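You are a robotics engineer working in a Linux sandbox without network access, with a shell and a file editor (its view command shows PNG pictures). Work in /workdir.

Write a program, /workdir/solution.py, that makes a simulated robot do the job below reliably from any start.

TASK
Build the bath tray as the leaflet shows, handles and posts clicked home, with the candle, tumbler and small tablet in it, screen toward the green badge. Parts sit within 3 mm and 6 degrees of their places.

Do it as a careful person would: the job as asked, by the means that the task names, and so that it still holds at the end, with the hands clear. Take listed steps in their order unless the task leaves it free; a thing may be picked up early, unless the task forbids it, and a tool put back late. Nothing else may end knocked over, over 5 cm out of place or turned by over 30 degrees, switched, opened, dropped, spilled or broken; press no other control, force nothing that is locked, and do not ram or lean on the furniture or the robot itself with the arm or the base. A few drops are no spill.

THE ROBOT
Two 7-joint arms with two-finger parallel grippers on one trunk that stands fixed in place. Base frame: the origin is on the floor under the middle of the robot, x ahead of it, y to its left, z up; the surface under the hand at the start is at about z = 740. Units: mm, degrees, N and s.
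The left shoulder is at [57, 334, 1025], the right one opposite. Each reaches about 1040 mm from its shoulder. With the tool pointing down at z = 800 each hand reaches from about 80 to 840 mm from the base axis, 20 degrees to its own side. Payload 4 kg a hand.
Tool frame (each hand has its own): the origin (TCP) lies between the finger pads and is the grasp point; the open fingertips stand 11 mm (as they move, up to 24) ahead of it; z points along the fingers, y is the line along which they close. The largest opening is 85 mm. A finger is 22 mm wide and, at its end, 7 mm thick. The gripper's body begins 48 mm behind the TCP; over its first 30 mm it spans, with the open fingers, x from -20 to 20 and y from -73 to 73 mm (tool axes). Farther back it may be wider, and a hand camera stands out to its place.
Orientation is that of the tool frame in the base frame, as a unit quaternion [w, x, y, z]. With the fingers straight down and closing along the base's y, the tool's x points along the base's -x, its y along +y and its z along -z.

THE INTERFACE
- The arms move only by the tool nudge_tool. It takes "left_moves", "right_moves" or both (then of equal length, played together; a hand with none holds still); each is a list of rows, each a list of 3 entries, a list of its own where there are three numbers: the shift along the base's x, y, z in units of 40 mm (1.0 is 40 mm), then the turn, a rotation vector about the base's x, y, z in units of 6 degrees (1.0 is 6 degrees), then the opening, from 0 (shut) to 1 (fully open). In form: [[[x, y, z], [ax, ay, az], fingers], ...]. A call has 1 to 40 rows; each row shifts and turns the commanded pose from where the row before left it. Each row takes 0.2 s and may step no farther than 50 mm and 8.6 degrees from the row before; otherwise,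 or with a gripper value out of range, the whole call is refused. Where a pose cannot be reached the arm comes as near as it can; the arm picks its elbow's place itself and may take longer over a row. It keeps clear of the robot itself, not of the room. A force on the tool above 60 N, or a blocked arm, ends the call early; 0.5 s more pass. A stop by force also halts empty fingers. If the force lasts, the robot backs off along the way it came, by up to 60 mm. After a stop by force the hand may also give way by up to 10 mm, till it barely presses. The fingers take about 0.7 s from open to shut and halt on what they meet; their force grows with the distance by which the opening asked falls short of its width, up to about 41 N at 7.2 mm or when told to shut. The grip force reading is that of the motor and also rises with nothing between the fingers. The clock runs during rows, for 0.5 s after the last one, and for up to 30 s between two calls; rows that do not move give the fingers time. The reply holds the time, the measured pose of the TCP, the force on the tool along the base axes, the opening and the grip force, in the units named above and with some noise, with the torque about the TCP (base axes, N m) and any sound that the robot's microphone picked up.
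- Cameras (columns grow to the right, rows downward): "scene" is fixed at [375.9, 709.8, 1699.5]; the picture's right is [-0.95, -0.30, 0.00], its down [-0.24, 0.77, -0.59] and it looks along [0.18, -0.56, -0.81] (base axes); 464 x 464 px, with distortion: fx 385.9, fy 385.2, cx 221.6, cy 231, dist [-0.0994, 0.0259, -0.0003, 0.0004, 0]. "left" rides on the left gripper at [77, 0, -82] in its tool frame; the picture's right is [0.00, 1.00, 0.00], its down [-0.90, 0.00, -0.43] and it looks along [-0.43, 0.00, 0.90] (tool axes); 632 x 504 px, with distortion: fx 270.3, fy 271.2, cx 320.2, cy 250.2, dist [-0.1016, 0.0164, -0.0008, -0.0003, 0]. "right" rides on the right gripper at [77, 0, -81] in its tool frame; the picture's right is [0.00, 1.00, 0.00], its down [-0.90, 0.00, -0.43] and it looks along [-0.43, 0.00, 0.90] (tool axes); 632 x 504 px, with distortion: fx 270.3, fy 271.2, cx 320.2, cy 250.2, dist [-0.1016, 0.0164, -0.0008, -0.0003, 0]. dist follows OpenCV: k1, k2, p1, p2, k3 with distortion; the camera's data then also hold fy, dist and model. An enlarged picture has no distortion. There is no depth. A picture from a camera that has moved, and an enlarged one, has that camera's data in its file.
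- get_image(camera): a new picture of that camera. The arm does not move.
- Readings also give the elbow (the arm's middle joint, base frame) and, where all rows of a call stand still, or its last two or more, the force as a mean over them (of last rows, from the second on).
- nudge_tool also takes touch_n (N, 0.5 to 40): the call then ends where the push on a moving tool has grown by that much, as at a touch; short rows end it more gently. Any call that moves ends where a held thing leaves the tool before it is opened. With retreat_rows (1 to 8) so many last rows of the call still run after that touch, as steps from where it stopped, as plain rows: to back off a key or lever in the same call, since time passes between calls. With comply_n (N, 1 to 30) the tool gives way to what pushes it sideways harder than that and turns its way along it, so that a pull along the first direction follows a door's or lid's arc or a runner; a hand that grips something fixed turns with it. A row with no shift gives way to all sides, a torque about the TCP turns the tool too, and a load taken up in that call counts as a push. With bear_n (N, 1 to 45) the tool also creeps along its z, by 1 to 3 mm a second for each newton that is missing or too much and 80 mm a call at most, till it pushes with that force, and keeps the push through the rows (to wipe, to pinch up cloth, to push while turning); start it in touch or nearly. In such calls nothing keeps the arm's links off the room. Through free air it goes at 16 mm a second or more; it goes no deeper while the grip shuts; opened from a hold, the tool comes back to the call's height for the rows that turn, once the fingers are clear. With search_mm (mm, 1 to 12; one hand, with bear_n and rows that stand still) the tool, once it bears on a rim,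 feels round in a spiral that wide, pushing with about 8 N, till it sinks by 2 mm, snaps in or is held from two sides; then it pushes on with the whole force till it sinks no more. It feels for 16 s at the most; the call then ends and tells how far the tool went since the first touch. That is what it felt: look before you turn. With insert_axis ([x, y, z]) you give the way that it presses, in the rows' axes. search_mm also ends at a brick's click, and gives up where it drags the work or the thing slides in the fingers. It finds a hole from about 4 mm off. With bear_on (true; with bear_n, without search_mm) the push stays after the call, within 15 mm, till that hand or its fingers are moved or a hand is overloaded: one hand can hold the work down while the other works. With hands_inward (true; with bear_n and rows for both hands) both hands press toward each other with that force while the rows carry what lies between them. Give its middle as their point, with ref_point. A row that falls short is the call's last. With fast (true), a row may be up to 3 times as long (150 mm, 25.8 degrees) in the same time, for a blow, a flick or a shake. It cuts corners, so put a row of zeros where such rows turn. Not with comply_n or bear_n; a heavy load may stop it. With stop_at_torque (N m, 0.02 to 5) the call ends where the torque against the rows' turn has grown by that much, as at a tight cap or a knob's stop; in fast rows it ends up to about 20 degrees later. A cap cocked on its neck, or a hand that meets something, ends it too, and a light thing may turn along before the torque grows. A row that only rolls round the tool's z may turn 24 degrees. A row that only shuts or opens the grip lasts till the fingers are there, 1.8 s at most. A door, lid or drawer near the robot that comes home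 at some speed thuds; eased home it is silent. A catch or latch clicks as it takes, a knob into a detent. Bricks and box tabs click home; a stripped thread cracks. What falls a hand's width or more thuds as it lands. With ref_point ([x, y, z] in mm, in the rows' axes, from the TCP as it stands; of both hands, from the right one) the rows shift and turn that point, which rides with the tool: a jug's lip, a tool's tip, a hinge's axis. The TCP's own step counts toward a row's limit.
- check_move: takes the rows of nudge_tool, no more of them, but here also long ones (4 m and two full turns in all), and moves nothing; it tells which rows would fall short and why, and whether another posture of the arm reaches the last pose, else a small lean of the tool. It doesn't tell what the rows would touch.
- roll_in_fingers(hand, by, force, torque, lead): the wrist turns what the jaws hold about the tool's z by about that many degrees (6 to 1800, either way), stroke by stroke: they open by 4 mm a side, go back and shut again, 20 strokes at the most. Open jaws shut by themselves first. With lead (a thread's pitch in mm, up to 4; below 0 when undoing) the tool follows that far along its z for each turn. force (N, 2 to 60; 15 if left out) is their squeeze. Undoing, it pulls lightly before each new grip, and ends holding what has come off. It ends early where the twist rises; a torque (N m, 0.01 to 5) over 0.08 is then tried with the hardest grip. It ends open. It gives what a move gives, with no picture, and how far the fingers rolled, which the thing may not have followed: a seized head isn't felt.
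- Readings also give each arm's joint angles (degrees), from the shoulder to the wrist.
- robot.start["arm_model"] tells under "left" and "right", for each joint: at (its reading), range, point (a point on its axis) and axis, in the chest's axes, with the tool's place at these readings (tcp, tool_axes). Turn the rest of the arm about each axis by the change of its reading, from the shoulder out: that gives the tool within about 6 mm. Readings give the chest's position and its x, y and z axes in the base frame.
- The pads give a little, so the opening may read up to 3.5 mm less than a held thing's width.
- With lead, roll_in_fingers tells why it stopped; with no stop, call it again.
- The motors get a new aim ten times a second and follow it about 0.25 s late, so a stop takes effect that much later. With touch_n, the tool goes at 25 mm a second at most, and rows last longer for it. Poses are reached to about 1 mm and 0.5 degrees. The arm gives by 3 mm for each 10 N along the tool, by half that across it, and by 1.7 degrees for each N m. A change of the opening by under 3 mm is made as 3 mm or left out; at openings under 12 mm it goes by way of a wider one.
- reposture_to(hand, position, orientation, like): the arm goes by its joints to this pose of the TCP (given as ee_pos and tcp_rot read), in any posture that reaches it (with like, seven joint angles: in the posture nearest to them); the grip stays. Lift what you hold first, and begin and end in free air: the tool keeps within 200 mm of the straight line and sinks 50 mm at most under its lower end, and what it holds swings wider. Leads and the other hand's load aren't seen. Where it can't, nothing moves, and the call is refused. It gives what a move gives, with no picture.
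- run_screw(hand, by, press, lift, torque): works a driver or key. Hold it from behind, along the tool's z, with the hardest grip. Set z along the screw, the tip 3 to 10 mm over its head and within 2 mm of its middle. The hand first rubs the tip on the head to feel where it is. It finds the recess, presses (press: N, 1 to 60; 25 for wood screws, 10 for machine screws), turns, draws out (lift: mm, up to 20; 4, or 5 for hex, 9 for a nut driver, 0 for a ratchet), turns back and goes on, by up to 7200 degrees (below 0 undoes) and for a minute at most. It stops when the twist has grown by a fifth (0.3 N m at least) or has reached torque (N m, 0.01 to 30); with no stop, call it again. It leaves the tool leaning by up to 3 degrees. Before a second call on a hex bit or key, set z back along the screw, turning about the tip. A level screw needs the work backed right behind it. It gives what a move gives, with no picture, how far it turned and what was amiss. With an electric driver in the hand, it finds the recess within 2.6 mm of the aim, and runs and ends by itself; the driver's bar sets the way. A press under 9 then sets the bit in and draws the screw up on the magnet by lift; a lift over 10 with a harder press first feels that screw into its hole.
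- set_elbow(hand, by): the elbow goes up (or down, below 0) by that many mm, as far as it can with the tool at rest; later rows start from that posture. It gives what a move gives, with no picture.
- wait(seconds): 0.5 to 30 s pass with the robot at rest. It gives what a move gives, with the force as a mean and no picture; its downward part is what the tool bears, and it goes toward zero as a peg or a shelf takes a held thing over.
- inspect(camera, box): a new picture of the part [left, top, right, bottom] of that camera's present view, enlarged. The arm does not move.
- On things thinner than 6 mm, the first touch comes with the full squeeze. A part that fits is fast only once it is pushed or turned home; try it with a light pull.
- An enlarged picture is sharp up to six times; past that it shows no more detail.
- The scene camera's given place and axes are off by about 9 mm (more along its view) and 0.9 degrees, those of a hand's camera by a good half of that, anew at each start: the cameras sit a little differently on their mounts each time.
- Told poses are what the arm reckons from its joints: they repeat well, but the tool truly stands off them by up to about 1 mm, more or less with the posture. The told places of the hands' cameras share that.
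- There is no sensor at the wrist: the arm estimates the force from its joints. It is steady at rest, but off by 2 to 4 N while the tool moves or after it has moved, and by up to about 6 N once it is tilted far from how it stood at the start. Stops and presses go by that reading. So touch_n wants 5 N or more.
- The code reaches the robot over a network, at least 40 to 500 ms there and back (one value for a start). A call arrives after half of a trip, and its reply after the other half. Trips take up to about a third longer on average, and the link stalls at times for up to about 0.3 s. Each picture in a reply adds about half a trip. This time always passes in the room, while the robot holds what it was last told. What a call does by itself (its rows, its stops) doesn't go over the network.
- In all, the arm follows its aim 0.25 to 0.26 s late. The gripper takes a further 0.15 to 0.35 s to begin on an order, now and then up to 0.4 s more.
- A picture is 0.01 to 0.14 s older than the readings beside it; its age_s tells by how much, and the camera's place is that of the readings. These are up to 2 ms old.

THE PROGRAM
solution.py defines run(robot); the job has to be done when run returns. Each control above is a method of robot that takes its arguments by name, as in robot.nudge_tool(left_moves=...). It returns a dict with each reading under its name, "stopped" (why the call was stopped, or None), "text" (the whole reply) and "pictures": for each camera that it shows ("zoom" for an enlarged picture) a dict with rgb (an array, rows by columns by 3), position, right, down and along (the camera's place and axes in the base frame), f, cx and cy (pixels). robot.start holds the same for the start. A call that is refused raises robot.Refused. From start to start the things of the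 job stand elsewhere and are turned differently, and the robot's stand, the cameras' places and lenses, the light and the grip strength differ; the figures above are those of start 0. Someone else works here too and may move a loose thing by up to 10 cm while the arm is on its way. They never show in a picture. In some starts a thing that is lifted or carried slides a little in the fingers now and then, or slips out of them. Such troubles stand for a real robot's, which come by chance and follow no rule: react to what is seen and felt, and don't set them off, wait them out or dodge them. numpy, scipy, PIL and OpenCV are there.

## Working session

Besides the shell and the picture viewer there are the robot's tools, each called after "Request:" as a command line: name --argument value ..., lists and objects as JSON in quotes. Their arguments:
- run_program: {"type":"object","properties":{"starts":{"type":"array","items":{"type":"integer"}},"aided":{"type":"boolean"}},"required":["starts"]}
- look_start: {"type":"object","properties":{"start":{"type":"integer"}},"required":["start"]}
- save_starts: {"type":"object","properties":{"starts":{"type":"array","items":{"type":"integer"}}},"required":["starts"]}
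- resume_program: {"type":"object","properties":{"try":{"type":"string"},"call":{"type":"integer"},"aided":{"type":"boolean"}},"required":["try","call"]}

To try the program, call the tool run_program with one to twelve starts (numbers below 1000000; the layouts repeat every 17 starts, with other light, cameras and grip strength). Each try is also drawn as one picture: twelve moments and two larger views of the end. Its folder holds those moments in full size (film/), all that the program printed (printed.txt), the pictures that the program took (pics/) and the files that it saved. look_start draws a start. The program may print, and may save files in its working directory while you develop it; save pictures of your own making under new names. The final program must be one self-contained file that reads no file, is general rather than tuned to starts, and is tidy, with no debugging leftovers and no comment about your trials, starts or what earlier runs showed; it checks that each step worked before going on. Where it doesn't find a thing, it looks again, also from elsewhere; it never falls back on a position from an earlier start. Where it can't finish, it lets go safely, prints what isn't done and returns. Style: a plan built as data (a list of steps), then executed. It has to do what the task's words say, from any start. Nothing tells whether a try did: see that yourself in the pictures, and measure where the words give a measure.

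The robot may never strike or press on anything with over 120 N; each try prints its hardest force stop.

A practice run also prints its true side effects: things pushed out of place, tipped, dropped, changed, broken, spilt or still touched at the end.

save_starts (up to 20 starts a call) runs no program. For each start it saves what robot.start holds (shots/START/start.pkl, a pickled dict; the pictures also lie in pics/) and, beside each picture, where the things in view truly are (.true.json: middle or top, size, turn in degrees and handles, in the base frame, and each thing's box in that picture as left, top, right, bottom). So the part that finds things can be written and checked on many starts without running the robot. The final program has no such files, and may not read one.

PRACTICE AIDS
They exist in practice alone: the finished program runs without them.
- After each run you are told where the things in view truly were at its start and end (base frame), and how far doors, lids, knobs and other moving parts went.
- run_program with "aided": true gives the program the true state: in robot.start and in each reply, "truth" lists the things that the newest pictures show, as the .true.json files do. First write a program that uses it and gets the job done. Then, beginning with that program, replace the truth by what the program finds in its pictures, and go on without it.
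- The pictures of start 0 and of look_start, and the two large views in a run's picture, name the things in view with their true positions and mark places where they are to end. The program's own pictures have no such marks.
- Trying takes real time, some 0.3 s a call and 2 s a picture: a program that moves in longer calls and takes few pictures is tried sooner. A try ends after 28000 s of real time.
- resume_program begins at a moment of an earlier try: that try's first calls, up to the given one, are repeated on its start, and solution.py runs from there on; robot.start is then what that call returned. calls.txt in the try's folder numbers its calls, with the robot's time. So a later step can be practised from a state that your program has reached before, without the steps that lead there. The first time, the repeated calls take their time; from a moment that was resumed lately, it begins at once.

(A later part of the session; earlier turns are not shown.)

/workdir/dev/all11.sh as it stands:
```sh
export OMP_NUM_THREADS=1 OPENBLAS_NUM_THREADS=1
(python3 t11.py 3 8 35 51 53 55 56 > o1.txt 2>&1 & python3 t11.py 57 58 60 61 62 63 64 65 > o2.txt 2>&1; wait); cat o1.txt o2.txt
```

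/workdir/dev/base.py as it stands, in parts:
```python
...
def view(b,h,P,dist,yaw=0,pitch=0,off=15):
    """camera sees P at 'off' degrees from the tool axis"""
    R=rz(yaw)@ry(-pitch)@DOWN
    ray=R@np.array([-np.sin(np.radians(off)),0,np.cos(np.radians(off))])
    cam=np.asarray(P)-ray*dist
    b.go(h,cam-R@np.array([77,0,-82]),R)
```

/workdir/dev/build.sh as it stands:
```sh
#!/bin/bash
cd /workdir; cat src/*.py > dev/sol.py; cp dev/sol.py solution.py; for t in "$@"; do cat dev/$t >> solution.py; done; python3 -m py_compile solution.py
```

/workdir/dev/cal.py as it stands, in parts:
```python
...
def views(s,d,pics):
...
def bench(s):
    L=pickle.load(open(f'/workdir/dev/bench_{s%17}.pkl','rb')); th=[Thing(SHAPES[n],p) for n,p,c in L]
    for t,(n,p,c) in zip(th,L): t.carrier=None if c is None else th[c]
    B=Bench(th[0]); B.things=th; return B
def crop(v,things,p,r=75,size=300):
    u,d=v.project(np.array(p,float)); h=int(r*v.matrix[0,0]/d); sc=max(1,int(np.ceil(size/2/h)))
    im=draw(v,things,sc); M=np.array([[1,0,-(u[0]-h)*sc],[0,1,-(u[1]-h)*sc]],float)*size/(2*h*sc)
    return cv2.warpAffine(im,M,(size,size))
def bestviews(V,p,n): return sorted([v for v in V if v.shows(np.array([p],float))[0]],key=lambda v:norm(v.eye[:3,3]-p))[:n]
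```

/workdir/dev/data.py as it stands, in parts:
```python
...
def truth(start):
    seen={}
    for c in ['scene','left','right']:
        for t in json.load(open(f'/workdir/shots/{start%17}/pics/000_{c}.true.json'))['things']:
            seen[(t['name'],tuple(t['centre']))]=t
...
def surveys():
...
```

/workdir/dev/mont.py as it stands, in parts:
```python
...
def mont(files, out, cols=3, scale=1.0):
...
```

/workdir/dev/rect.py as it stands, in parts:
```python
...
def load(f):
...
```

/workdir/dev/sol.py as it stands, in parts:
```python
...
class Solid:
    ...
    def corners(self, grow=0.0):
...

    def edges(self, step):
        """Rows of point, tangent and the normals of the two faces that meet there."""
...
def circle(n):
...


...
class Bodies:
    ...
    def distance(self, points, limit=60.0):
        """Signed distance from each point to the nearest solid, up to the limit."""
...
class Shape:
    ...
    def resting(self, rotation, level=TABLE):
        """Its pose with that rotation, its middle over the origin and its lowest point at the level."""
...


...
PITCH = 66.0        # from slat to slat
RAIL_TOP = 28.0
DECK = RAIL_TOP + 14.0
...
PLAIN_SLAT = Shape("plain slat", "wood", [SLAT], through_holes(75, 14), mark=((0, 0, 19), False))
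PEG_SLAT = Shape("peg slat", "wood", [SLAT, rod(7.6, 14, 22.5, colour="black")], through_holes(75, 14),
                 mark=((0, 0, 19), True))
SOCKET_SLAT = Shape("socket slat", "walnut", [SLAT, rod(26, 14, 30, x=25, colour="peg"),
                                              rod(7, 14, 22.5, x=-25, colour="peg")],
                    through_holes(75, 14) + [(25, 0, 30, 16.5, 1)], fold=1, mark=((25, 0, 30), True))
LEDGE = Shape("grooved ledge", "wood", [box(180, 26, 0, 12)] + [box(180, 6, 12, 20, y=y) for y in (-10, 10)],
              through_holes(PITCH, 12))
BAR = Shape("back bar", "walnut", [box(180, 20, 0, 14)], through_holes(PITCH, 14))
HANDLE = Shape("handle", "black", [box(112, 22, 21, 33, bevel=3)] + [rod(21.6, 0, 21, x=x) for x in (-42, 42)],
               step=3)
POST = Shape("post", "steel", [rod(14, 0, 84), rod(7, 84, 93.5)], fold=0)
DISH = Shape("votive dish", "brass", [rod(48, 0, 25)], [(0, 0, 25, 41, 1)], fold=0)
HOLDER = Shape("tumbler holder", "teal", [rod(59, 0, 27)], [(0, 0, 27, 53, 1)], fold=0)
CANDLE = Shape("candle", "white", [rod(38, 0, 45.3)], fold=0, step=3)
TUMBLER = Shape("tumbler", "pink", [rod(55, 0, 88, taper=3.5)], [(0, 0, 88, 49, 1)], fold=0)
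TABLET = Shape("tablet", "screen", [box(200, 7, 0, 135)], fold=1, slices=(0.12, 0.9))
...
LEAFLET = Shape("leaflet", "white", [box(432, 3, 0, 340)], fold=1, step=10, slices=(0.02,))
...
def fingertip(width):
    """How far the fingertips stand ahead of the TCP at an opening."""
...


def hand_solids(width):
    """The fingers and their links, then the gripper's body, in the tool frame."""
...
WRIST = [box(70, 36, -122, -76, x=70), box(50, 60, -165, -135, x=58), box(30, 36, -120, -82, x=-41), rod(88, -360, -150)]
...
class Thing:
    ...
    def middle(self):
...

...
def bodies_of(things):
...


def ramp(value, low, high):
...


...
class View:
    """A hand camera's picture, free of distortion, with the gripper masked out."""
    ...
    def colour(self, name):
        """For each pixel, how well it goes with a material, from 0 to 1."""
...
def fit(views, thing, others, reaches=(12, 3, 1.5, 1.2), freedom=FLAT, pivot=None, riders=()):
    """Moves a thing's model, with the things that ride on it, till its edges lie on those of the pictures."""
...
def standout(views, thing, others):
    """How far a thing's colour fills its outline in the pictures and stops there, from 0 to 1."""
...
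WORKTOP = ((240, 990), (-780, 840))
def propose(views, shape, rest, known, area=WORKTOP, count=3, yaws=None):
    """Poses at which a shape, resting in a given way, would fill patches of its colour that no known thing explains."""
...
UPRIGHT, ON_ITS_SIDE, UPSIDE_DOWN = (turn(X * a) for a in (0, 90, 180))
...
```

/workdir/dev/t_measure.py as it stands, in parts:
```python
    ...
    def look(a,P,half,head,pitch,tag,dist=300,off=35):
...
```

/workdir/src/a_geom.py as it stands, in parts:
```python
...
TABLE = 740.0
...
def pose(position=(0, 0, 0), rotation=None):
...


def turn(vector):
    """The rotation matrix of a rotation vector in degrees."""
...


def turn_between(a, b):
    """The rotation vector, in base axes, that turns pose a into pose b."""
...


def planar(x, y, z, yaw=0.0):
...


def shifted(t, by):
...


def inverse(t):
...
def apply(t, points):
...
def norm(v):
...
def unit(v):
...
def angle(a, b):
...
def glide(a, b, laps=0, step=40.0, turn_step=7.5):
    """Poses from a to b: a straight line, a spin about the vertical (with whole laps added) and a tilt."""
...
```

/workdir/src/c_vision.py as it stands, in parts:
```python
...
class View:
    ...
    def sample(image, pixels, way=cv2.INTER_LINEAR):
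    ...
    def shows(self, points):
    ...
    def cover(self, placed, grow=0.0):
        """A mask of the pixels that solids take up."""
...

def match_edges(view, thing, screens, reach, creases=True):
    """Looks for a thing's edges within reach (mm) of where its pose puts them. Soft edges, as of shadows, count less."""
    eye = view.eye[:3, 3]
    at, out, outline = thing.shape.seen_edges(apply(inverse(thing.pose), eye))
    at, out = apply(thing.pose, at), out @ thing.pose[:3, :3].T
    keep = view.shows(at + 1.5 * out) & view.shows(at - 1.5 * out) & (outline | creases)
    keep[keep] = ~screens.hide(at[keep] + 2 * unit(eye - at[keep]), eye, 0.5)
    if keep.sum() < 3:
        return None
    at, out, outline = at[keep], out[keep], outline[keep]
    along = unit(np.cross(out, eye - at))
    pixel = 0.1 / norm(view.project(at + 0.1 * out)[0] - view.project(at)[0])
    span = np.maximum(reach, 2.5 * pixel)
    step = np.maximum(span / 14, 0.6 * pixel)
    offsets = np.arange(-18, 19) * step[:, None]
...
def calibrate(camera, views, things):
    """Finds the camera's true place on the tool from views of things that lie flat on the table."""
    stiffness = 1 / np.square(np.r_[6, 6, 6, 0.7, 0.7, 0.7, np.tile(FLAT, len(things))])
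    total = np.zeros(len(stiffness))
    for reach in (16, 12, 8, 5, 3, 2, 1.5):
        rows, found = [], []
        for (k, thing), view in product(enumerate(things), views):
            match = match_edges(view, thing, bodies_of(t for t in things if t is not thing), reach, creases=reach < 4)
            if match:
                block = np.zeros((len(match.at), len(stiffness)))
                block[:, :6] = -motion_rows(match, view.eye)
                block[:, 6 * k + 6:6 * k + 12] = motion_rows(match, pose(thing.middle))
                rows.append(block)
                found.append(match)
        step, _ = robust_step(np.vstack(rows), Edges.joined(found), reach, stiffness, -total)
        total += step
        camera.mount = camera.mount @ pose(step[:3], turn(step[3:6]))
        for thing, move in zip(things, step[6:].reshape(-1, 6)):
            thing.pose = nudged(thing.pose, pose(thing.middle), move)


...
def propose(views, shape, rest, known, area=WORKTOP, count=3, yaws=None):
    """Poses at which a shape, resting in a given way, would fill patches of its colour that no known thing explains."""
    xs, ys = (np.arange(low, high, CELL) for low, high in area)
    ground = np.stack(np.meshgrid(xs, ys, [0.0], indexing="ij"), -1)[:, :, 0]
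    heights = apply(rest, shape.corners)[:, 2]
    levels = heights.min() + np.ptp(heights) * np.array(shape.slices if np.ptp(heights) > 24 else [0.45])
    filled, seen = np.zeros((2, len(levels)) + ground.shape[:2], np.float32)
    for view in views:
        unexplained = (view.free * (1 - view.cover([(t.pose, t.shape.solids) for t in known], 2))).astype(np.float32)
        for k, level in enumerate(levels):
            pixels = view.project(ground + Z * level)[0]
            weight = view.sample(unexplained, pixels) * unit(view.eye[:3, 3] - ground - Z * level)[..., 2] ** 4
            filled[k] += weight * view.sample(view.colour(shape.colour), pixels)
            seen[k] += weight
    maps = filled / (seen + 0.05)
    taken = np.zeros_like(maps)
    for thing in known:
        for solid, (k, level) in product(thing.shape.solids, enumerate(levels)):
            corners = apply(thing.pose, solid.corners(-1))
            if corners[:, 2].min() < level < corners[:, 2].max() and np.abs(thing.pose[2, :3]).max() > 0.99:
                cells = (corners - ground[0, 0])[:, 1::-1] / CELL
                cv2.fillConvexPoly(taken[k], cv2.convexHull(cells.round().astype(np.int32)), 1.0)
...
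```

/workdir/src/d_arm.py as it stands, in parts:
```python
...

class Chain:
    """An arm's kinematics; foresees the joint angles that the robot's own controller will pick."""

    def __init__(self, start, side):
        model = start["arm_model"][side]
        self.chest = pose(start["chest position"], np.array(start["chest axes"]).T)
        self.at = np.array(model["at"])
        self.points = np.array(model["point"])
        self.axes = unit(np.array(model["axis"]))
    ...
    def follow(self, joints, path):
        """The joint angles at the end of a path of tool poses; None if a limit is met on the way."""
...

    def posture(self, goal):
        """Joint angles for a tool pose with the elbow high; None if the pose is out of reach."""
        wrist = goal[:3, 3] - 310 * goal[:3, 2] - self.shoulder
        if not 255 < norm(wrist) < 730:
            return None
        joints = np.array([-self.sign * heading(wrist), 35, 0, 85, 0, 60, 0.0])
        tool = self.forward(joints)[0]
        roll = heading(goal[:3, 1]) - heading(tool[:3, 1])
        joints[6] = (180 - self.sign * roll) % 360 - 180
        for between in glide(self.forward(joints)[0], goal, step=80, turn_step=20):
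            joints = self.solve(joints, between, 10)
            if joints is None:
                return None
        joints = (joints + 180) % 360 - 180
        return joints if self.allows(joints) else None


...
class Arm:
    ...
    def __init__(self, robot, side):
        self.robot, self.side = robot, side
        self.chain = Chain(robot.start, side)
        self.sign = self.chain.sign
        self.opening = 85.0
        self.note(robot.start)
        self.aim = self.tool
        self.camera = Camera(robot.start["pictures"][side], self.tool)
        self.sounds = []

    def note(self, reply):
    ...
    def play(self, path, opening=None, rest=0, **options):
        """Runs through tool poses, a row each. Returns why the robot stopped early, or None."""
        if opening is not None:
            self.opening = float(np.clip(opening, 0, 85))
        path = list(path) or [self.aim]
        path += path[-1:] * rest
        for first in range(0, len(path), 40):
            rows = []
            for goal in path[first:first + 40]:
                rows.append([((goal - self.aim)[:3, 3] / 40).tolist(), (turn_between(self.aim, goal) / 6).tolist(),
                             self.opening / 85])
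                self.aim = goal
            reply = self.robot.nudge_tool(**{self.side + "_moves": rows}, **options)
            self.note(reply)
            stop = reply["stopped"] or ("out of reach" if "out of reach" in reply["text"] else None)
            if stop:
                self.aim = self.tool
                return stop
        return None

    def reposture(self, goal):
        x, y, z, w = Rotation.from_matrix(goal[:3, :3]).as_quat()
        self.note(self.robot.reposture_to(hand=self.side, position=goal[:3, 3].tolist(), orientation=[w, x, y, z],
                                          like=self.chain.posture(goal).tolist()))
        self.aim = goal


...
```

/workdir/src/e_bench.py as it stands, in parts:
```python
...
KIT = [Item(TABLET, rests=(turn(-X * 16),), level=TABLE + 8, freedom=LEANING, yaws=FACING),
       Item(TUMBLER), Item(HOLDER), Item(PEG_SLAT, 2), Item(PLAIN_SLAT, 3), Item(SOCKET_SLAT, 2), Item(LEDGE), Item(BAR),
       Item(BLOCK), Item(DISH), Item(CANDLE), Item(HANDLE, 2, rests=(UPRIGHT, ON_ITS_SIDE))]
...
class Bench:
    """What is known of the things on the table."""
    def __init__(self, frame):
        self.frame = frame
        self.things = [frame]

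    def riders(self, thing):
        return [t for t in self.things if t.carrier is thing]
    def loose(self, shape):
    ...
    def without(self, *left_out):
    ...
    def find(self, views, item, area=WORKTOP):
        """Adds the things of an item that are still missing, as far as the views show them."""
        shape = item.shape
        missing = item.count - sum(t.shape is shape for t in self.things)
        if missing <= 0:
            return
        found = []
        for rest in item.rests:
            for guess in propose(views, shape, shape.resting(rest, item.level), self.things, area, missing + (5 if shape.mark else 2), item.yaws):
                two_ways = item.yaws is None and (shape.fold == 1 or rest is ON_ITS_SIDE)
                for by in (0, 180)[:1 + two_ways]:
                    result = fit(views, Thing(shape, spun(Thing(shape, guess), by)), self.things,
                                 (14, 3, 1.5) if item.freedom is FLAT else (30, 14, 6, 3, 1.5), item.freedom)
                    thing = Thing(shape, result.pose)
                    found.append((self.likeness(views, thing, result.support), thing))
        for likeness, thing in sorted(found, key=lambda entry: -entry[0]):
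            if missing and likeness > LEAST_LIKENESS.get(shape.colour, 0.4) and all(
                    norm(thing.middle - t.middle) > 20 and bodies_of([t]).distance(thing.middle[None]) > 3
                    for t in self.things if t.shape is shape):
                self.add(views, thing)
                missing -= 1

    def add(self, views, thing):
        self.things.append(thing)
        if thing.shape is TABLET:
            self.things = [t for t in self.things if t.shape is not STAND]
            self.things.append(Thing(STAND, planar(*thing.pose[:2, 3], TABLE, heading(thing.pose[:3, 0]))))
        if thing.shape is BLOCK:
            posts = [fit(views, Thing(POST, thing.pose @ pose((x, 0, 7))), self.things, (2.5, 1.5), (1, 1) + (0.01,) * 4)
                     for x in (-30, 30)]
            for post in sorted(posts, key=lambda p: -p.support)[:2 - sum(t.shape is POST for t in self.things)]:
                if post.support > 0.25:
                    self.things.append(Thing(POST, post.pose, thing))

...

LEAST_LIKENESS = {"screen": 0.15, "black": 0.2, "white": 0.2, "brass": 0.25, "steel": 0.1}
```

```bash
cd /workdir && python3 - <<'E'
p='/workdir/src/c_vision.py'; s=open(p).read()
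s=s.replace('len(match[0])','len(match.at)')
s=s.replace('def match_edges(view, thing, screens, reach):','def match_edges(view, thing, screens, reach, creases=True):')
s=s.replace('''view.shows(at - 1.5 * out)
''','''view.shows(at - 1.5 * out) & (outline | creases)
''')
s=s.replace('if t is not thing), reach)','if t is not thing), reach, creases=reach < 4)')
open(p,'w').write(s)
E
dev/build.sh; cd dev; bash all11.sh
```

```text
3 20s posts 2 lea 42/25 tab 37/0 tum 85/0 hol 56/0 sla 69/0 sla 72/18 sla 68/0 led 78/0 bar 90/0 blo 52/0 dis 56/0 can 59/4 han!!MISSING 0/16 ERR99 []
35 20s posts 2 lea 37/7 tab 35/0 tum 76/0 hol 65/0 sla 71/0 sla 73/26 sla 72/31 led 89/0 bar 90/0 blo 58/0 dis 70/0 can 46/1 han!!MISSING 21/20 ERR99 [1]
8 20s posts 2 lea 38/17 tab 31/0 tum 65/0 hol 63/0 sla 58/0 sla 73/19 sla 68/0 led 79/0 bar 79/0 blo 57/0 dis 60/0 can 52/2 han!!MISSING 0/17 ERR99 []
51 20s posts 2 lea 31/6 tab 32/0 ERR3 tum 74/0 hol 56/0 sla 70/0 sla 72/20 sla 61/0 led 68/0 bar 71/0 blo 53/0 dis 51/1 can 54/3 han!!MISSING 0/18 ERR99 []
53 19s posts 2 lea 32/15 tab 33/0 tum 85/0 hol 62/0 sla 68/0 sla 66/14 sla 71/0 led 75/0 bar 81/0 blo 54/0 dis 64/0 can 55/4 han!!MISSING 0/19 ERR99 []
55 20s posts 2 lea 43/0 tab 33/11 tum 77/0 hol 54/0 sla 73/0 sla 74/21 sla 72/0 led 82/0 bar 81/0 blo 56/0 dis 52/0 can 57/2 han!!MISSING 40/13 [0]
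56 20s posts 2 lea 42/0 tab 36/0 tum 80/0 hol 61/0 sla 80/0 sla 81/22 sla 78/32 led 88/0 bar 88/0 blo 55/0 dis 58/0 can 53/5 han 25/24 [0, 1]
57 19s posts 2 lea!!MISSING 0/0 tab 37/0 tum 76/3 hol 67/0 sla 75/0 sla 81/18 sla 80/0 led 74/0 bar 87/0 blo 59/0 dis 68/0 can 48/5 han!!MISSING 0/16 ERR99 []
58 19s posts 2 lea 35/15 tab 33/0 tum 81/0 hol 60/0 sla 78/0 sla 66/25 sla 74/0 led 85/0 bar 85/0 blo 56/0 dis 59/3 can 45/4 han!!MISSING 0/20 ERR99 []
60 19s posts 2 lea 36/0 tab 28/0 ERR3 tum 78/0 ERR3 hol 70/0 sla 78/0 sla 76/23 sla 77/30 led 82/15 bar 87/0 blo 42/0 dis 64/0 can 39/4 han!!MISSING 0/18 ERR99 []
61 20s posts 2 lea 40/3 tab 32/0 tum 73/0 hol 71/0 sla 77/0 sla 78/20 sla 80/0 led 83/0 bar 86/36 blo 60/0 dis 72/5 can 46/3 han!!MISSING 0/14 ERR99 []
62 19s posts 2 lea 39/0 tab 30/0 tum 64/0 ERR3 hol 50/0 sla 70/0 sla 69/20 ERR3 sla 71/0 ERR3 led 85/0 bar 75/0 blo 45/0 dis 52/3 can 46/1 ERR3 han!!MISSING 0/15 ERR99 []
63 19s posts 2 lea 40/17 tab 36/0 tum 86/0 hol 66/0 sla 78/0 sla 84/23 sla 79/0 led 86/0 bar 91/0 blo 54/0 dis 70/0 can 48/6 han!!MISSING 0/18 ERR99 []
64 20s posts 2 lea 31/13 tab 34/0 tum 77/0 hol 60/0 sla 75/0 sla 73/19 sla 71/0 led 82/0 bar 81/0 blo 57/0 dis 64/6 can 47/1 han!!MISSING 0/16 ERR99 []
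65 20s posts 2 lea 38/0 tab 27/0 tum 75/0 hol 69/0 sla 78/0 sla 77/27 sla 71/35 led 79/0 bar 88/40 blo 49/0 dis 62/0 can 50/5 han!!MISSING 21/15 ERR428 [1]
```

```bash
cd /workdir/dev && cat > t12.py <<'E'
from cal import *
ims=[]
for s,d,pics in surveys():
    V,fr=views(s,d,pics); B=bench(s); B.things=[t for t in B.things if t.shape is not HANDLE]
    e=[t for t in truth(s) if 'handle' in t['name']][0]; R=[]
    for rest,by in [(UPRIGHT,0),(ON_ITS_SIDE,0),(ON_ITS_SIDE,180)]:
        f=fit(V,Thing(HANDLE,planar(*e['centre'][:2],0,e['yaw']+90+by)@HANDLE.resting(rest)),B.things,(14,3,1.5)); t=Thing(HANDLE,f.pose)
        R.append((f.support,standout(V,t,B.things),norm(t.middle-e['centre']),t))
    pr=[int(norm(Thing(HANDLE,p).middle-e['centre'])) for p in propose(V,HANDLE,HANDLE.resting(ON_ITS_SIDE),B.things,count=8)]
    print(s,e['tilt'],[f'{a:.2f}/{b:.2f}/{c:.0f}' for a,b,c,t in R],pr)
    if s in (57,60,63):
        t=max(R,key=lambda r:r[0])[3]; v=bestviews(V,e['centre'],1)[0]
        ims+=[crop(v,[t],e['centre'],size=400),cv2.resize((np.dstack([v.colour('black')]*3)*255).astype(np.uint8),(490,400))]
mont(ims,'m.png',4)
E
python3 t12.py
```

```text
3 90 ['0.27/0.44/6', '0.73/0.58/1', '0.34/0.48/4'] [139, 436, 488, 305, 496, 529, 446, 374]
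35 90 ['0.36/0.40/8', '0.76/0.56/1', '0.38/0.51/1'] [111, 164, 380, 173, 135, 393, 256, 203]
8 90 ['0.32/0.31/7', '0.70/0.61/0', '0.31/0.42/10'] [146, 112, 488, 440, 4, 316, 393, 391]
51 90 ['0.29/0.41/9', '0.76/0.59/1', '0.34/0.47/4'] [137, 183, 391, 440, 281, 327, 486, 250]
53 90 ['0.39/0.47/9', '0.80/0.64/0', '0.39/0.50/3'] [127, 422, 165, 470, 223, 178, 298, 374]
55 90 ['0.36/0.24/9', '0.65/0.61/1', '0.25/0.23/2'] [129, 181, 6, 386, 443, 330, 280, 212]
56 90 ['0.39/0.27/7', '0.70/0.62/2', '0.37/0.50/9'] [236, 567, 243, 6, 518, 632, 362, 438]
57 90 ['0.28/0.13/14', '0.73/0.58/1', '0.32/0.32/1'] [135, 426, 169, 400, 477, 416, 339, 228]
58 90 ['0.39/0.25/7', '0.75/0.64/2', '0.23/0.23/4'] [141, 183, 438, 297, 6, 286, 315, 492]
60 90 ['0.40/0.52/11', '0.75/0.61/2', '0.38/0.51/3'] [118, 163, 394, 443, 208, 273, 345, 309]
61 90 ['0.28/0.27/7', '0.77/0.59/2', '0.27/0.21/2'] [145, 174, 451, 500, 198, 247, 353, 278]
62 90 ['0.28/0.67/10', '0.69/0.64/2', '0.32/0.53/1'] [161, 430, 480, 183, 294, 280, 328, 409]
63 0 ['0.67/0.59/1', '0.35/0.32/8', '0.30/0.53/6'] [145, 442, 494, 175, 405, 289, 236, 297]
64 90 ['0.37/0.56/9', '0.80/0.57/1', '0.33/0.51/1'] [144, 182, 421, 472, 205, 239, 177, 294]
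65 90 ['0.39/0.26/8', '0.70/0.62/2', '0.30/0.35/8'] [123, 164, 429, 273, 480, 417, 316, 389]
```

```bash
cd /workdir && python3 - <<'E'
p='/workdir/src/c_vision.py'; s=open(p).read()
s=s.replace('''        unexplained = (view.free * (1 - view.cover([(t.pose, t.shape.solids) for t in known], 2))).astype(np.float32)
''','''        unexplained = (view.free * (1 - view.cover(placed, 2))).astype(np.float32)
        colour = view.colour(shape.colour)
        if shape.colour == "black":      # close to other things, dark is more often their shadow
            colour = colour * (1 - 0.6 * view.cover(placed, 14).astype(np.float32))
''').replace('view.sample(view.colour(shape.colour), pixels)\n            seen','view.sample(colour, pixels)\n            seen')
s=s.replace('''    filled, seen = np.zeros((2, len(levels)) + ground.shape[:2], np.float32)
''','''    filled, seen = np.zeros((2, len(levels)) + ground.shape[:2], np.float32)
    placed = [(t.pose, t.shape.solids) for t in known]
''')
open(p,'w').write(s)
p='/workdir/src/e_bench.py'; s=open(p).read()
s=s.replace("missing + (5 if shape.mark else 2)","missing + 5").replace('"black": 0.2,','"black": 0.29,')
open(p,'w').write(s)
E
dev/build.sh; cd dev; bash all11.sh | sed 's/ tum.*can/ can/'
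```

```text
3 21s posts 2 lea 42/25 tab 37/9 can 59/4 han 42/15 [0, 0]
35 24s posts 2 lea 37/16 tab 35/9 can 46/2 han 42/21 [0, 0]
8 22s posts 2 lea 38/18 tab 31/9 can 52/4 han 43/17 [0, 0]
51 22s posts 2 lea 31/6 tab 32/9 ERR3 can 54/3 han 42/17 [0, 0]
53 22s posts 2 lea 32/15 tab 33/6 can 55/4 han 51/16 [0, 0]
55 21s posts 2 lea 43/25 tab 33/11 can 57/5 han 40/9 [0, 0]
56 21s posts 2 lea 42/21 tab 36/7 can 53/5 han 43/8 [0, 0]
57 19s posts 2 lea!!MISSING 0/0 tab 37/6 can 48/5 han 42/16 [0, 0]
58 20s posts 2 lea 35/15 tab 33/11 can 45/6 han 43/10 [0, 1]
60 19s posts 2 lea 36/17 tab 29/10 ERR3 can 39/4 han 46/18 [0, 0]
61 19s posts 2 lea 40/5 tab 32/9 can 46/3 han!!MISSING 46/21 [0]
62 21s posts 2 lea 39/21 tab 30/5 can 46/5 ERR3 han 44/14 [0, 0]
63 21s posts 2 lea 40/18 tab 36/15 can 48/6 han 39/12 [0, 1]
64 22s posts 2 lea 33/17 tab 34/9 can 47/3 han 46/15 [0, 0]
65 21s posts 2 lea 38/17 tab 27/10 can 50/5 han 33/15 [0, 0]
```

```bash
cd /workdir
cat > src/f_grips.py <<'E'
# ---------------------------------------------------------------- choosing grips and ways


@dataclass
class Site:
    """Where a shape can be gripped."""
    point: tuple
    width: float
    across: np.ndarray = None      # the line along which the fingers close; any line across z if None
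    bites: tuple = (5, 3, 1, -1)   # how far the fingertips may pass the point
    cost: float = 0.0
    tips: tuple = (0,)             # by how much the grip may tip the thing about its x
    squeeze: float = 8.0

    @cached_property
    def grips(self):
        """Tool poses in the shape's frame, at the deepest bite."""
        lines, step = (circle(24), 15) if self.across is None else ((self.across, -self.across), 7.5)
        ways = [(line, turn(line * a) @ -Z) for line in lines for a in np.arange(0, 360, step)]
        return np.array([pose(self.point + way * (self.bites[0] - fingertip(self.width)),
                              np.column_stack([np.cross(line, way), line, way])) for line, way in ways])


def along_a_strip(height, width, **more):
    return [Site((x, 0, height / 2), width, Y, cost=abs(x) / 25, **more) for x in (0, -20, 20, -40, 40, -60, 60)]


SLAT_SITES = along_a_strip(14, 44, tips=(0, -6, 6))
STRIP_TIPS = (0, -7, 7, -11, 11, -15, 15)
SITES = {
    PLAIN_SLAT: SLAT_SITES,
    PEG_SLAT: SLAT_SITES,
    SOCKET_SLAT: SLAT_SITES + [Site((25, 0, 21), 26, cost=1.5)],
    LEDGE: along_a_strip(20, 26, tips=STRIP_TIPS, bites=(8, 6, 4, 2, 0)),
    BAR: along_a_strip(14, 20, tips=STRIP_TIPS),
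    HANDLE: [Site((x, 0, 27), 22, Y, (12, 8), cost=abs(x) / 15) for x in (0, -15, 15)]
            + [Site((x, 0, z), 21.6, X, (6, 4), cost=3 - z / 4) for x in (-42, 42) for z in (5, 3)],
    POST: [Site((0, 0, 66), 14, None, (12, 8, 4, 0)), Site((0, 0, 47), 14, None, (8, 4, 0), cost=1)],
    DISH: [Site((0, 0, 14), 48, None, (9, 6, 3))],
    HOLDER: [Site((0, 0, 15), 59, None, (9, 6, 3))],
    CANDLE: [Site((0, 0, 32), 38, None, (11, 8, 5), squeeze=5)],
    TUMBLER: [Site((0, 0, 72), 55, None, (12, 8), squeeze=5)],
    TABLET: [Site((x, 0, 122), 7, Y, (13, 9), cost=abs(x) / 20, tips=(8, 16, 22), squeeze=6) for x in (0, -25, 25)],
}
GAPS = (10, 6.5, 4, 2.5)     # between an open finger and the thing


@lru_cache(maxsize=None)
def hand_points(width):
    """Points all over the hand and the wrist, and the room that each wants around it."""
    points = []
    for solid in hand_solids(width) + WRIST:
        spacing = 5 if solid.pose[2, 3] > -20 else 12
        if solid.round:
            points += [np.linspace(*solid.corners().reshape(2, -1, 3), int(solid.half[2] / 8)).reshape(-1, 3)]
        else:
            points += [solid.edges(spacing)[:, 0], solid.corners()]
    points = np.vstack(points)
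    return points, 1.5 + 6.5 * ramp(-points[:, 2], 10, 90)


def hand_fits(tool, width, obstacles, spare=0.0):
    points, room = hand_points(round(width))
    points = apply(tool, points)
    return (points[:, 2] - TABLE > room).all() and (obstacles.distance(points, 12 + spare) > room + spare).all()


def widest_gap(tool, width, obstacles, gaps=GAPS):
    """How far the fingers can stand off a thing of that width as the hand comes or goes; None if it does not fit."""
    if hand_fits(tool, width, obstacles):
        for gap in gaps:
            if all(hand_fits(tool @ pose(-Z * back), min(width + 2 * gap, 85), obstacles, min(gap - 2.5, 2) * (back > 0))
                   for back in (0, 6, 20, 45)):
                return gap
    return None


def strain(chain, tools):
    """How awkward tool poses are for an arm; infinite for those that it cannot take."""
    tilt = np.degrees(np.arccos(np.clip(-tools[..., 2, 2], -1, 1)))
    wrist = tools[..., :3, 3] - WRIST_BACK * tools[..., :3, 2] - chain.shoulder
    reach = norm(wrist)
    camera = tools[..., :2, 0] + tools[..., :2, 2] * (tools[..., 2, 0] / (1.001 - tools[..., 2, 2]))[..., None]
    twist = np.degrees(np.arccos(np.clip((unit(camera) * unit(wrist[..., :2])).sum(-1), -1, 1)))
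    cost = tilt / 30 + (tilt / 45) ** 2 + 1.5 * ramp(reach, 680, 725) + 2 * ramp(reach, 330, 260) + twist / 500 + 2 * ramp(twist, 130, 170)
    return np.where((tilt < 72) & (reach > 262) & (reach < 722), cost, np.inf)


@dataclass
class Move:
    """A way to take a thing to a pose."""
    arm: Arm
    thing: Thing
    site: Site
    tip: np.ndarray      # how the grip tips the thing, in its own frame
    grip: np.ndarray     # the tool in the frame of the gripped thing
    gap: float
    goal: np.ndarray
    cost: float

    def grasp(self):
        """The tool's pose as it comes to the thing, and once it has tipped it."""
        end = self.thing.pose @ self.tip @ self.grip
        lead = self.thing.pose[:3, :3] @ (self.site.point - apply(self.tip, self.site.point))
        return shifted(end, lead * (1, 1, 0)), end


def alike(shape, place):
    """The poses in which a shape looks as it does at a place."""
    return np.array([place @ planar(0, 0, 0, a) for a in np.arange(0, 360, 360 / (shape.fold or 24))])


def best_move(arms, thing, goal, others, fall=0.0, leeway=np.zeros(3), shunned=()):
    """The easiest way to grip a thing and set it at the goal, or at most fall above it; None if there is none.

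    The arm has to be able to go on from the goal by leeway. Grips like those of the shunned moves cost more.
    """
    obstacles, own = bodies_of(others), thing.shape.cores
    goals = alike(thing.shape, goal)
    choices = []
    for arm, site in product(arms, SITES[thing.shape]):
        ends = goals[:, None] @ site.grips
        at_goal = np.maximum(strain(arm.chain, ends), strain(arm.chain, pose(leeway) @ ends))
        tried = sum(2 * (norm((site.grips - m.grip)[:, :3, 3]) < 10) * (site.grips[:, :3, 0] @ m.grip[:3, 0] > 0.9)
                    for m in shunned)
        for by in site.tips:
            hinge = pose(-Y * np.sign(by) * site.width / 2)
            tip = hinge @ pose(rotation=turn(X * by)) @ inverse(hinge)
            tipping = 0 if thing.shape is TABLET else abs(by) * site.width / 100
            cost = at_goal + strain(arm.chain, thing.pose @ tip @ site.grips) + site.cost + tipping + tried
            choices += [(cost[i, j], arm, site, tip, site.grips[j], goals[i]) for i, j in np.argwhere(np.isfinite(cost))]
    known = {}

    def checked(test, tool, *more):
        key = (test, tool.round(2).tobytes(), *more[:1])
        if key not in known:
            known[key] = test(tool, *more)
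        return known[key]

    def spares_it(grip, width):
        return own.distance(apply(grip, hand_points(round(width + 3))[0]), 5).min() > 0.5

    def lacks(tool, width):
        points, room = hand_points(round(width))
        return max(0.0, (TABLE + room + 0.1 - apply(tool, points)[:, 2]).max())

    for cost, arm, site, tip, deepest, end in sorted(choices, key=lambda choice: choice[0]):
        for bite in site.bites:
            grip = deepest @ pose(Z * (bite - site.bites[0]))
            lift = checked(lacks, end @ grip, site.width)
            move = Move(arm, thing, site, tip, grip, 0, shifted(end, Z * lift), cost + lift / 4)
            entry, grasp = move.grasp()
            if lift > fall or checked(lacks, grasp, site.width) or not checked(spares_it, grip, site.width):
                continue
            move.gap = checked(widest_gap, entry, site.width, obstacles)
            if move.gap and checked(widest_gap, move.goal @ grip, site.width, obstacles):
                if all(checked(arm.chain.posture, t) is not None for t in (entry, move.goal @ grip)):
                    return move
                break
    return None


def free_spots(bench, thing, near):
    """Places on the table with room for a thing, those on its way to a point first."""
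    spots = np.array([(x, y, TABLE + 10) for x, y in product(*(np.arange(*span, 30.0) for span in WORKTOP))
                      if cv2.pointPolygonTest(bench.outline, (x, y), True) > 0.7 * thing.shape.radius])
    room = bodies_of(bench.without(thing)).distance(spots, 150) - np.ptp(thing.shape.corners[:, 0]) / 2
    cost = norm(spots - near) + 0.5 * norm(spots - thing.middle) - 2 * room.clip(0, 60)
    chosen = []
    for spot in spots[room > 15][np.argsort(cost[room > 15])]:
        if all(norm(spot - other) > 70 for other in chosen):
            chosen.append(spot)
    return chosen


def best_relay(arms, bench, thing, goal, shunned=()):
    """A move that stands a thing on the table where another grip can take it to the goal."""
    others, found = bench.without(thing), []
    for rank, spot in enumerate(free_spots(bench, thing, goal[:3, 3])):
        for yaw in range(0, 180, 45) if thing.shape.fold else [0]:
            halt = planar(*spot[:2], TABLE, yaw)
            second = best_move(arms, Thing(thing.shape, halt), goal, others)
            first = second and best_move(arms, thing, halt, others, fall=10, shunned=shunned)
            if first:
                found.append((first.cost + second.cost + rank / 4, first))
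        if len(found) > 4:
            break
    return min(found, key=lambda entry: entry[0])[1] if found else None


def way_to(arm, goal, obstacles):
    """Tool poses that lead up, across and down to the goal, as low as is safe; None if the joints do not allow it."""
    points = hand_points(round(max(arm.opening, arm.width)))[0][::2]
    if arm.load:
        points = np.vstack([points, apply(arm.hold, arm.load.shape.points)])

    def room(tool):
        placed = apply(tool, points)
        return min(obstacles.distance(placed, 30).min(), placed[:, 2].min() - TABLE)

    start = arm.aim
    ends = min(room(start), room(goal))
    if norm((goal - start)[:3, 3]) < 50 and norm(turn_between(start, goal)) < 25:
        path = glide(start, goal, step=20)
        if all(room(t) > min(ends - 1, 10) for t in path) and arm.chain.follow(arm.joints, path) is not None:
            return path
    for laps, level in product((0, -1, 1), np.arange(min(start[2, 3], goal[2, 3]), 1130, 20)):
        up, over = (arm.chain.within_reach(shifted(t, Z * max(0, level - t[2, 3]))) for t in (start, goal))
        across = [arm.chain.within_reach(t) for t in glide(up, over, laps, step=34)]
        if all(room(t) > 24 for t in [up] + across):
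            path = glide(start, up) + across + glide(over, goal)
            if arm.chain.follow(arm.joints, path) is not None:
                return path
    return None


E
python3 - <<'E'
p='/workdir/src/d_arm.py'; s=open(p).read()
s=s.replace('''class Chain:''','''WRIST_BACK = 310.0     # from the TCP to the wrist's centre


class Chain:''').replace('- 310 * goal','- WRIST_BACK * goal').replace('arms\n\n\nWRIST','arms\n\nWRIST')
s=s.replace('''    def posture(self, goal):''','''    def within_reach(self, tool):
        """The pose itself, or shifted level toward or away from the shoulder till the arm can take it."""
        wrist = tool[:3, 3] - WRIST_BACK * tool[:3, 2] - self.shoulder
        level = np.sqrt(max(np.clip(norm(wrist), 262, 725) ** 2 - wrist[2] ** 2, 0))
        return shifted(tool, unit(wrist * (1, 1, 0)) * (level - norm(wrist[:2])))

    def posture(self, goal):''')
s=s.replace('''        self.sounds = []
''','''        self.load = self.hold = None      # the thing in the fingers, and its pose in the tool frame
        self.clicks = 0
''')
s=s.replace('''            self.note(reply)
            stop =''','''            self.note(reply)
            self.clicks += reply["text"].count("click")
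            stop =''')
s=s.replace('''    def reposture(self, goal):''','''    def look(self, points=None):
        """A new view; enlarged about the points, if some are given."""
        if points is not None:
            local = apply(inverse(self.tool @ self.camera.mount), points)
            local = local[local[:, 2] > 0.5 * norm(local)]
            if len(local):
                pixels = cv2.projectPoints(local, np.zeros(3), np.zeros(3), self.camera.matrix, self.camera.distortion)[0][:, 0]
                size = np.array(self.camera.size)
                half = size / 2 * np.clip(((np.ptp(pixels, axis=0) + 40) / size).max(), 0.25, 1)
                centre = np.clip((pixels.min(0) + pixels.max(0)) / 2, half, size - half)
                window = np.r_[centre - half, centre + half].round().astype(int).tolist()
                return View(self.robot.inspect(camera=self.side, box=window)["pictures"]["zoom"], self.camera, self.width)
        return View(self.robot.get_image(camera=self.side)["pictures"][self.side], self.camera, self.width)

    def reposture(self, goal):''')
s+='\n\n'
open(p,'w').write(s)
p='/workdir/src/e_bench.py'; s=open(p).read()
s=s.replace('''        self.things = [frame]
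''','''        self.things = [frame]
        self.outline = cv2.convexHull(frame.points[:, :2].astype(np.float32))     # the table reaches at least this far
''').replace('''        self.things.append(thing)
        if thing.shape is TABLET:''','''        self.things.append(thing)
        if thing.shape is not LEAFLET:
            self.outline = cv2.convexHull(np.vstack([self.outline[:, 0], thing.middle[:2]]).astype(np.float32))
        if thing.shape is TABLET:''')
open(p,'w').write(s)
E
cat > src/g_plan.py <<'E'
# ---------------------------------------------------------------- the plan


@dataclass(eq=False)
class Step:
    """A part and its place on the tray: x runs away from the badge and y along the frame, to the left of it."""
    shape: Shape
    place: np.ndarray
    sink: float              # how far it goes down over its pegs or into its seat
    clicks: bool = False
    lean: float = 0.0        # how far it leans back at the end
    needs: tuple = ()        # the shapes that it rests on
    part: Thing = None

    @property
    def final(self):
        return self.place @ pose(rotation=turn(-X * self.lean))

    def __str__(self):
        y = self.place[1, 3]
        return f"{self.shape.name} ({'middle' if y == 0 else 'left' if y > 0 else 'right'})"


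CUP_FLOOR = DECK + 12
PLAN = (
    [Step(SOCKET_SLAT, planar(0, k * PITCH, RAIL_TOP), 11) for k in (1, -1)]
    + [Step(PLAIN_SLAT, planar(0, k * PITCH, RAIL_TOP), 11) for k in (-2, 0, 2)]
    + [Step(PEG_SLAT, planar(0, k * PITCH, RAIL_TOP), 11) for k in (3, -3)]
    + [Step(HANDLE, planar(0, y, RAIL_TOP), 11, clicks=True) for y in (-262, 262)]
    + [Step(POST, planar(25, k * PITCH, DECK), 16, clicks=True, needs=(SOCKET_SLAT,)) for k in (1, -1)]
    + [Step(LEDGE, planar(-25, 0, DECK, 90), 9, needs=(SOCKET_SLAT, PLAIN_SLAT)),
       Step(BAR, planar(25, 0, DECK + 84, 90), 10, needs=(POST,)),
       Step(HOLDER, planar(0, -3 * PITCH, DECK), 9, needs=(PEG_SLAT,)),
       Step(DISH, planar(0, 3 * PITCH, DECK), 9, needs=(PEG_SLAT,)),
       Step(CANDLE, planar(0, 3 * PITCH, CUP_FLOOR), 14, needs=(DISH,)),
       Step(TUMBLER, planar(0, -3 * PITCH, CUP_FLOOR), 15, needs=(HOLDER,)),
       Step(TABLET, planar(-26, 0, DECK + 12, -90), 8, lean=24, needs=(LEDGE, BAR))])


E
dev/build.sh; cd dev; cat > t13.py <<'E'
from cal import *
class FA:
    def __init__(s,st,h): s.chain=Chain(st,h); s.side=h
for s in map(int,sys.argv[1:]):
    if not os.path.exists(f'bench_{s}.pkl'): continue
    B=bench(s); st=pickle.load(open(f'/workdir/shots/{s}/start.pkl','rb')); arms=[FA(st,h) for h in ('left','right')]
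    B.outline=cv2.convexHull(np.vstack([B.outline[:,0]]+[t.middle[:2] for t in B.things if t.shape is not LEAFLET]).astype(np.float32))
    out=[]; t0=time.time()
    def d(m):
        tl=angle(m.grasp()[1][:3,2],-Z); tp=angle(m.tip[:3,2],Z)
        return f"{m.arm.side[0]}"+(f"{tl:.0f}" if tl>1 else '')+(f"t{tp:.0f}" if tp else '')+(f"x{m.site.point[0]}" if m.site.point[0] else '')+(f"g{m.gap}" if m.gap<10 else '')
    for step in PLAN:
        goal=B.frame.pose@step.place; lee=B.frame.pose[:3,0]*55*(step.lean>0); tag=step.shape.name.split()[-1][:3]+':'
        for _ in range(2):
            ms=[m for m in (best_move(arms,t,goal,B.without(t),leeway=lee) for t in B.loose(step.shape)) if m]
            if ms: m=min(ms,key=lambda m:m.cost+norm(m.thing.middle-goal[:3,3])/200); tag+=d(m); m.thing.pose=goal; m.thing.carrier=B.frame; break
            t=min(B.loose(step.shape),key=lambda t:norm(t.middle-goal[:3,3]),default=None); m=t and best_relay(arms,B,t,goal)
            if not m: tag+='FAIL'; break
            tag+=d(m)+f'f{m.goal[2,3]-740:.0f}>'; t.pose=m.goal.copy(); t.pose[2,3]=740
        out.append(tag)
    print(s,f'{time.time()-t0:.0f}s',' '.join(out),flush=True)
E
cat > all13.sh <<'E'
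export OMP_NUM_THREADS=1 OPENBLAS_NUM_THREADS=1
(python3 t13.py 0 1 2 3 4 5 6 7 > o1.txt 2>&1 & python3 t13.py 8 9 10 11 12 13 14 15 16 > o2.txt 2>&1; wait); cat o1.txt o2.txt
E
timeout 500 bash all13.sh
```

```text
0 2s sla:l sla:rg6.5 sla:r sla:l sla:l7 sla:l sla:r han:l30x-42f8>r han:l30x42f8>l pos:l15 pos:r15 led:r bar:r hol:r dis:l can:l tum:l15 tab:r2t16
1 1s sla:r sla:l sla:r sla:l sla:r7 sla:l sla:r han:r30x-42f8>r han:r30x42f8>l pos:l pos:l15 led:r bar:r11t11 hol:r dis:r can:l tum:l15 tab:rt16
2 1s sla:l sla:r sla:r sla:l sla:l sla:l sla:r han:l30x-42f8>r han:l30x42f8>l pos:l pos:r15 led:r bar:r23 hol:r dis:l can:l15 tum:l15 tab:r7t22
3 1s sla:r sla:l sla:l sla:l sla:r sla:r sla:l han:l30x-42f8>l han:l30x-42f8>r pos:l pos:l led:r bar:r7t7 hol:lg2.5 dis:rg4 can:l tum:l tab:r7t22
4 2s sla:r sla:l sla:l sla:r sla:l sla:l15 sla:l han:FAIL han:r30x-42f8>r pos:l pos:l15 led:r7t7 bar:r hol:l dis:r can:l tum:l tab:r2t16
5 1s sla:l sla:r30x25 sla:l sla:l sla:r sla:r sla:l han:l30x-42f8>l han:l30x-42f8>r pos:l pos:l led:r8 bar:r8 hol:l dis:r can:l tum:l tab:l18t22
6 1s sla:l sla:r30x25 sla:r sla:l sla:l sla:l sla:r han:r30x42f8>r han:l30x42f8>l pos:l pos:l led:r bar:r hol:r dis:l can:l15 tum:l15 tab:r7t22
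7 1s sla:r sla:l sla:l sla:r sla:l sla:l15 sla:l han:l han:l30x-42f8>r pos:r pos:l led:r bar:r hol:l dis:r can:l15 tum:l tab:r7t22
8 2s sla:l sla:r sla:r sla:l sla:l sla:l sla:r han:r30x-42f8>r han:l30x42f8>l pos:l pos:l15 led:r bar:r7g2.5 hol:r dis:l can:l15 tum:l15 tab:r7t22
9 2s sla:l sla:r sla:r sla:l sla:l sla:l sla:r han:r30x-42f8>r han:r30x42f8>l pos:l15 pos:rg6.5 led:r39t11x-60 bar:r hol:r dis:l can:l tum:l15 tab:r2t16
10 1s sla:l sla:r sla:r sla:l sla:l sla:l sla:r han:l30x-42f8>r han:FAIL pos:l15 pos:r led:rx20g2.5 bar:r hol:r dis:l can:l tum:l15 tab:r1t16
11 2s sla:l sla:r sla:r sla:l sla:l sla:l sla:r han:r30x42f8>r han:r30x42f8>l pos:l pos:l led:r bar:r15 hol:r dis:l can:l tum:l15 tab:r1t16
12 1s sla:l sla:r sla:r sla:l sla:l8 sla:l sla:l han:l han:FAIL pos:l pos:l led:r bar:r22 hol:r dis:l can:l tum:l tab:l11t22
13 2s sla:l sla:r sla:r sla:l sla:l sla:l sla:r han:l30x-42f8>r han:r30x42f8>l pos:l15 pos:r15 led:r bar:r7t7 hol:r dis:l can:l15 tum:l15 tab:r1t16
14 1s sla:l sla:r sla:r sla:l sla:l8 sla:l sla:l han:l30x-42f8>r han:l30x-42g2.5f8>l pos:l pos:l led:r bar:r8 hol:l dis:l can:l tum:l tab:r1t16
```

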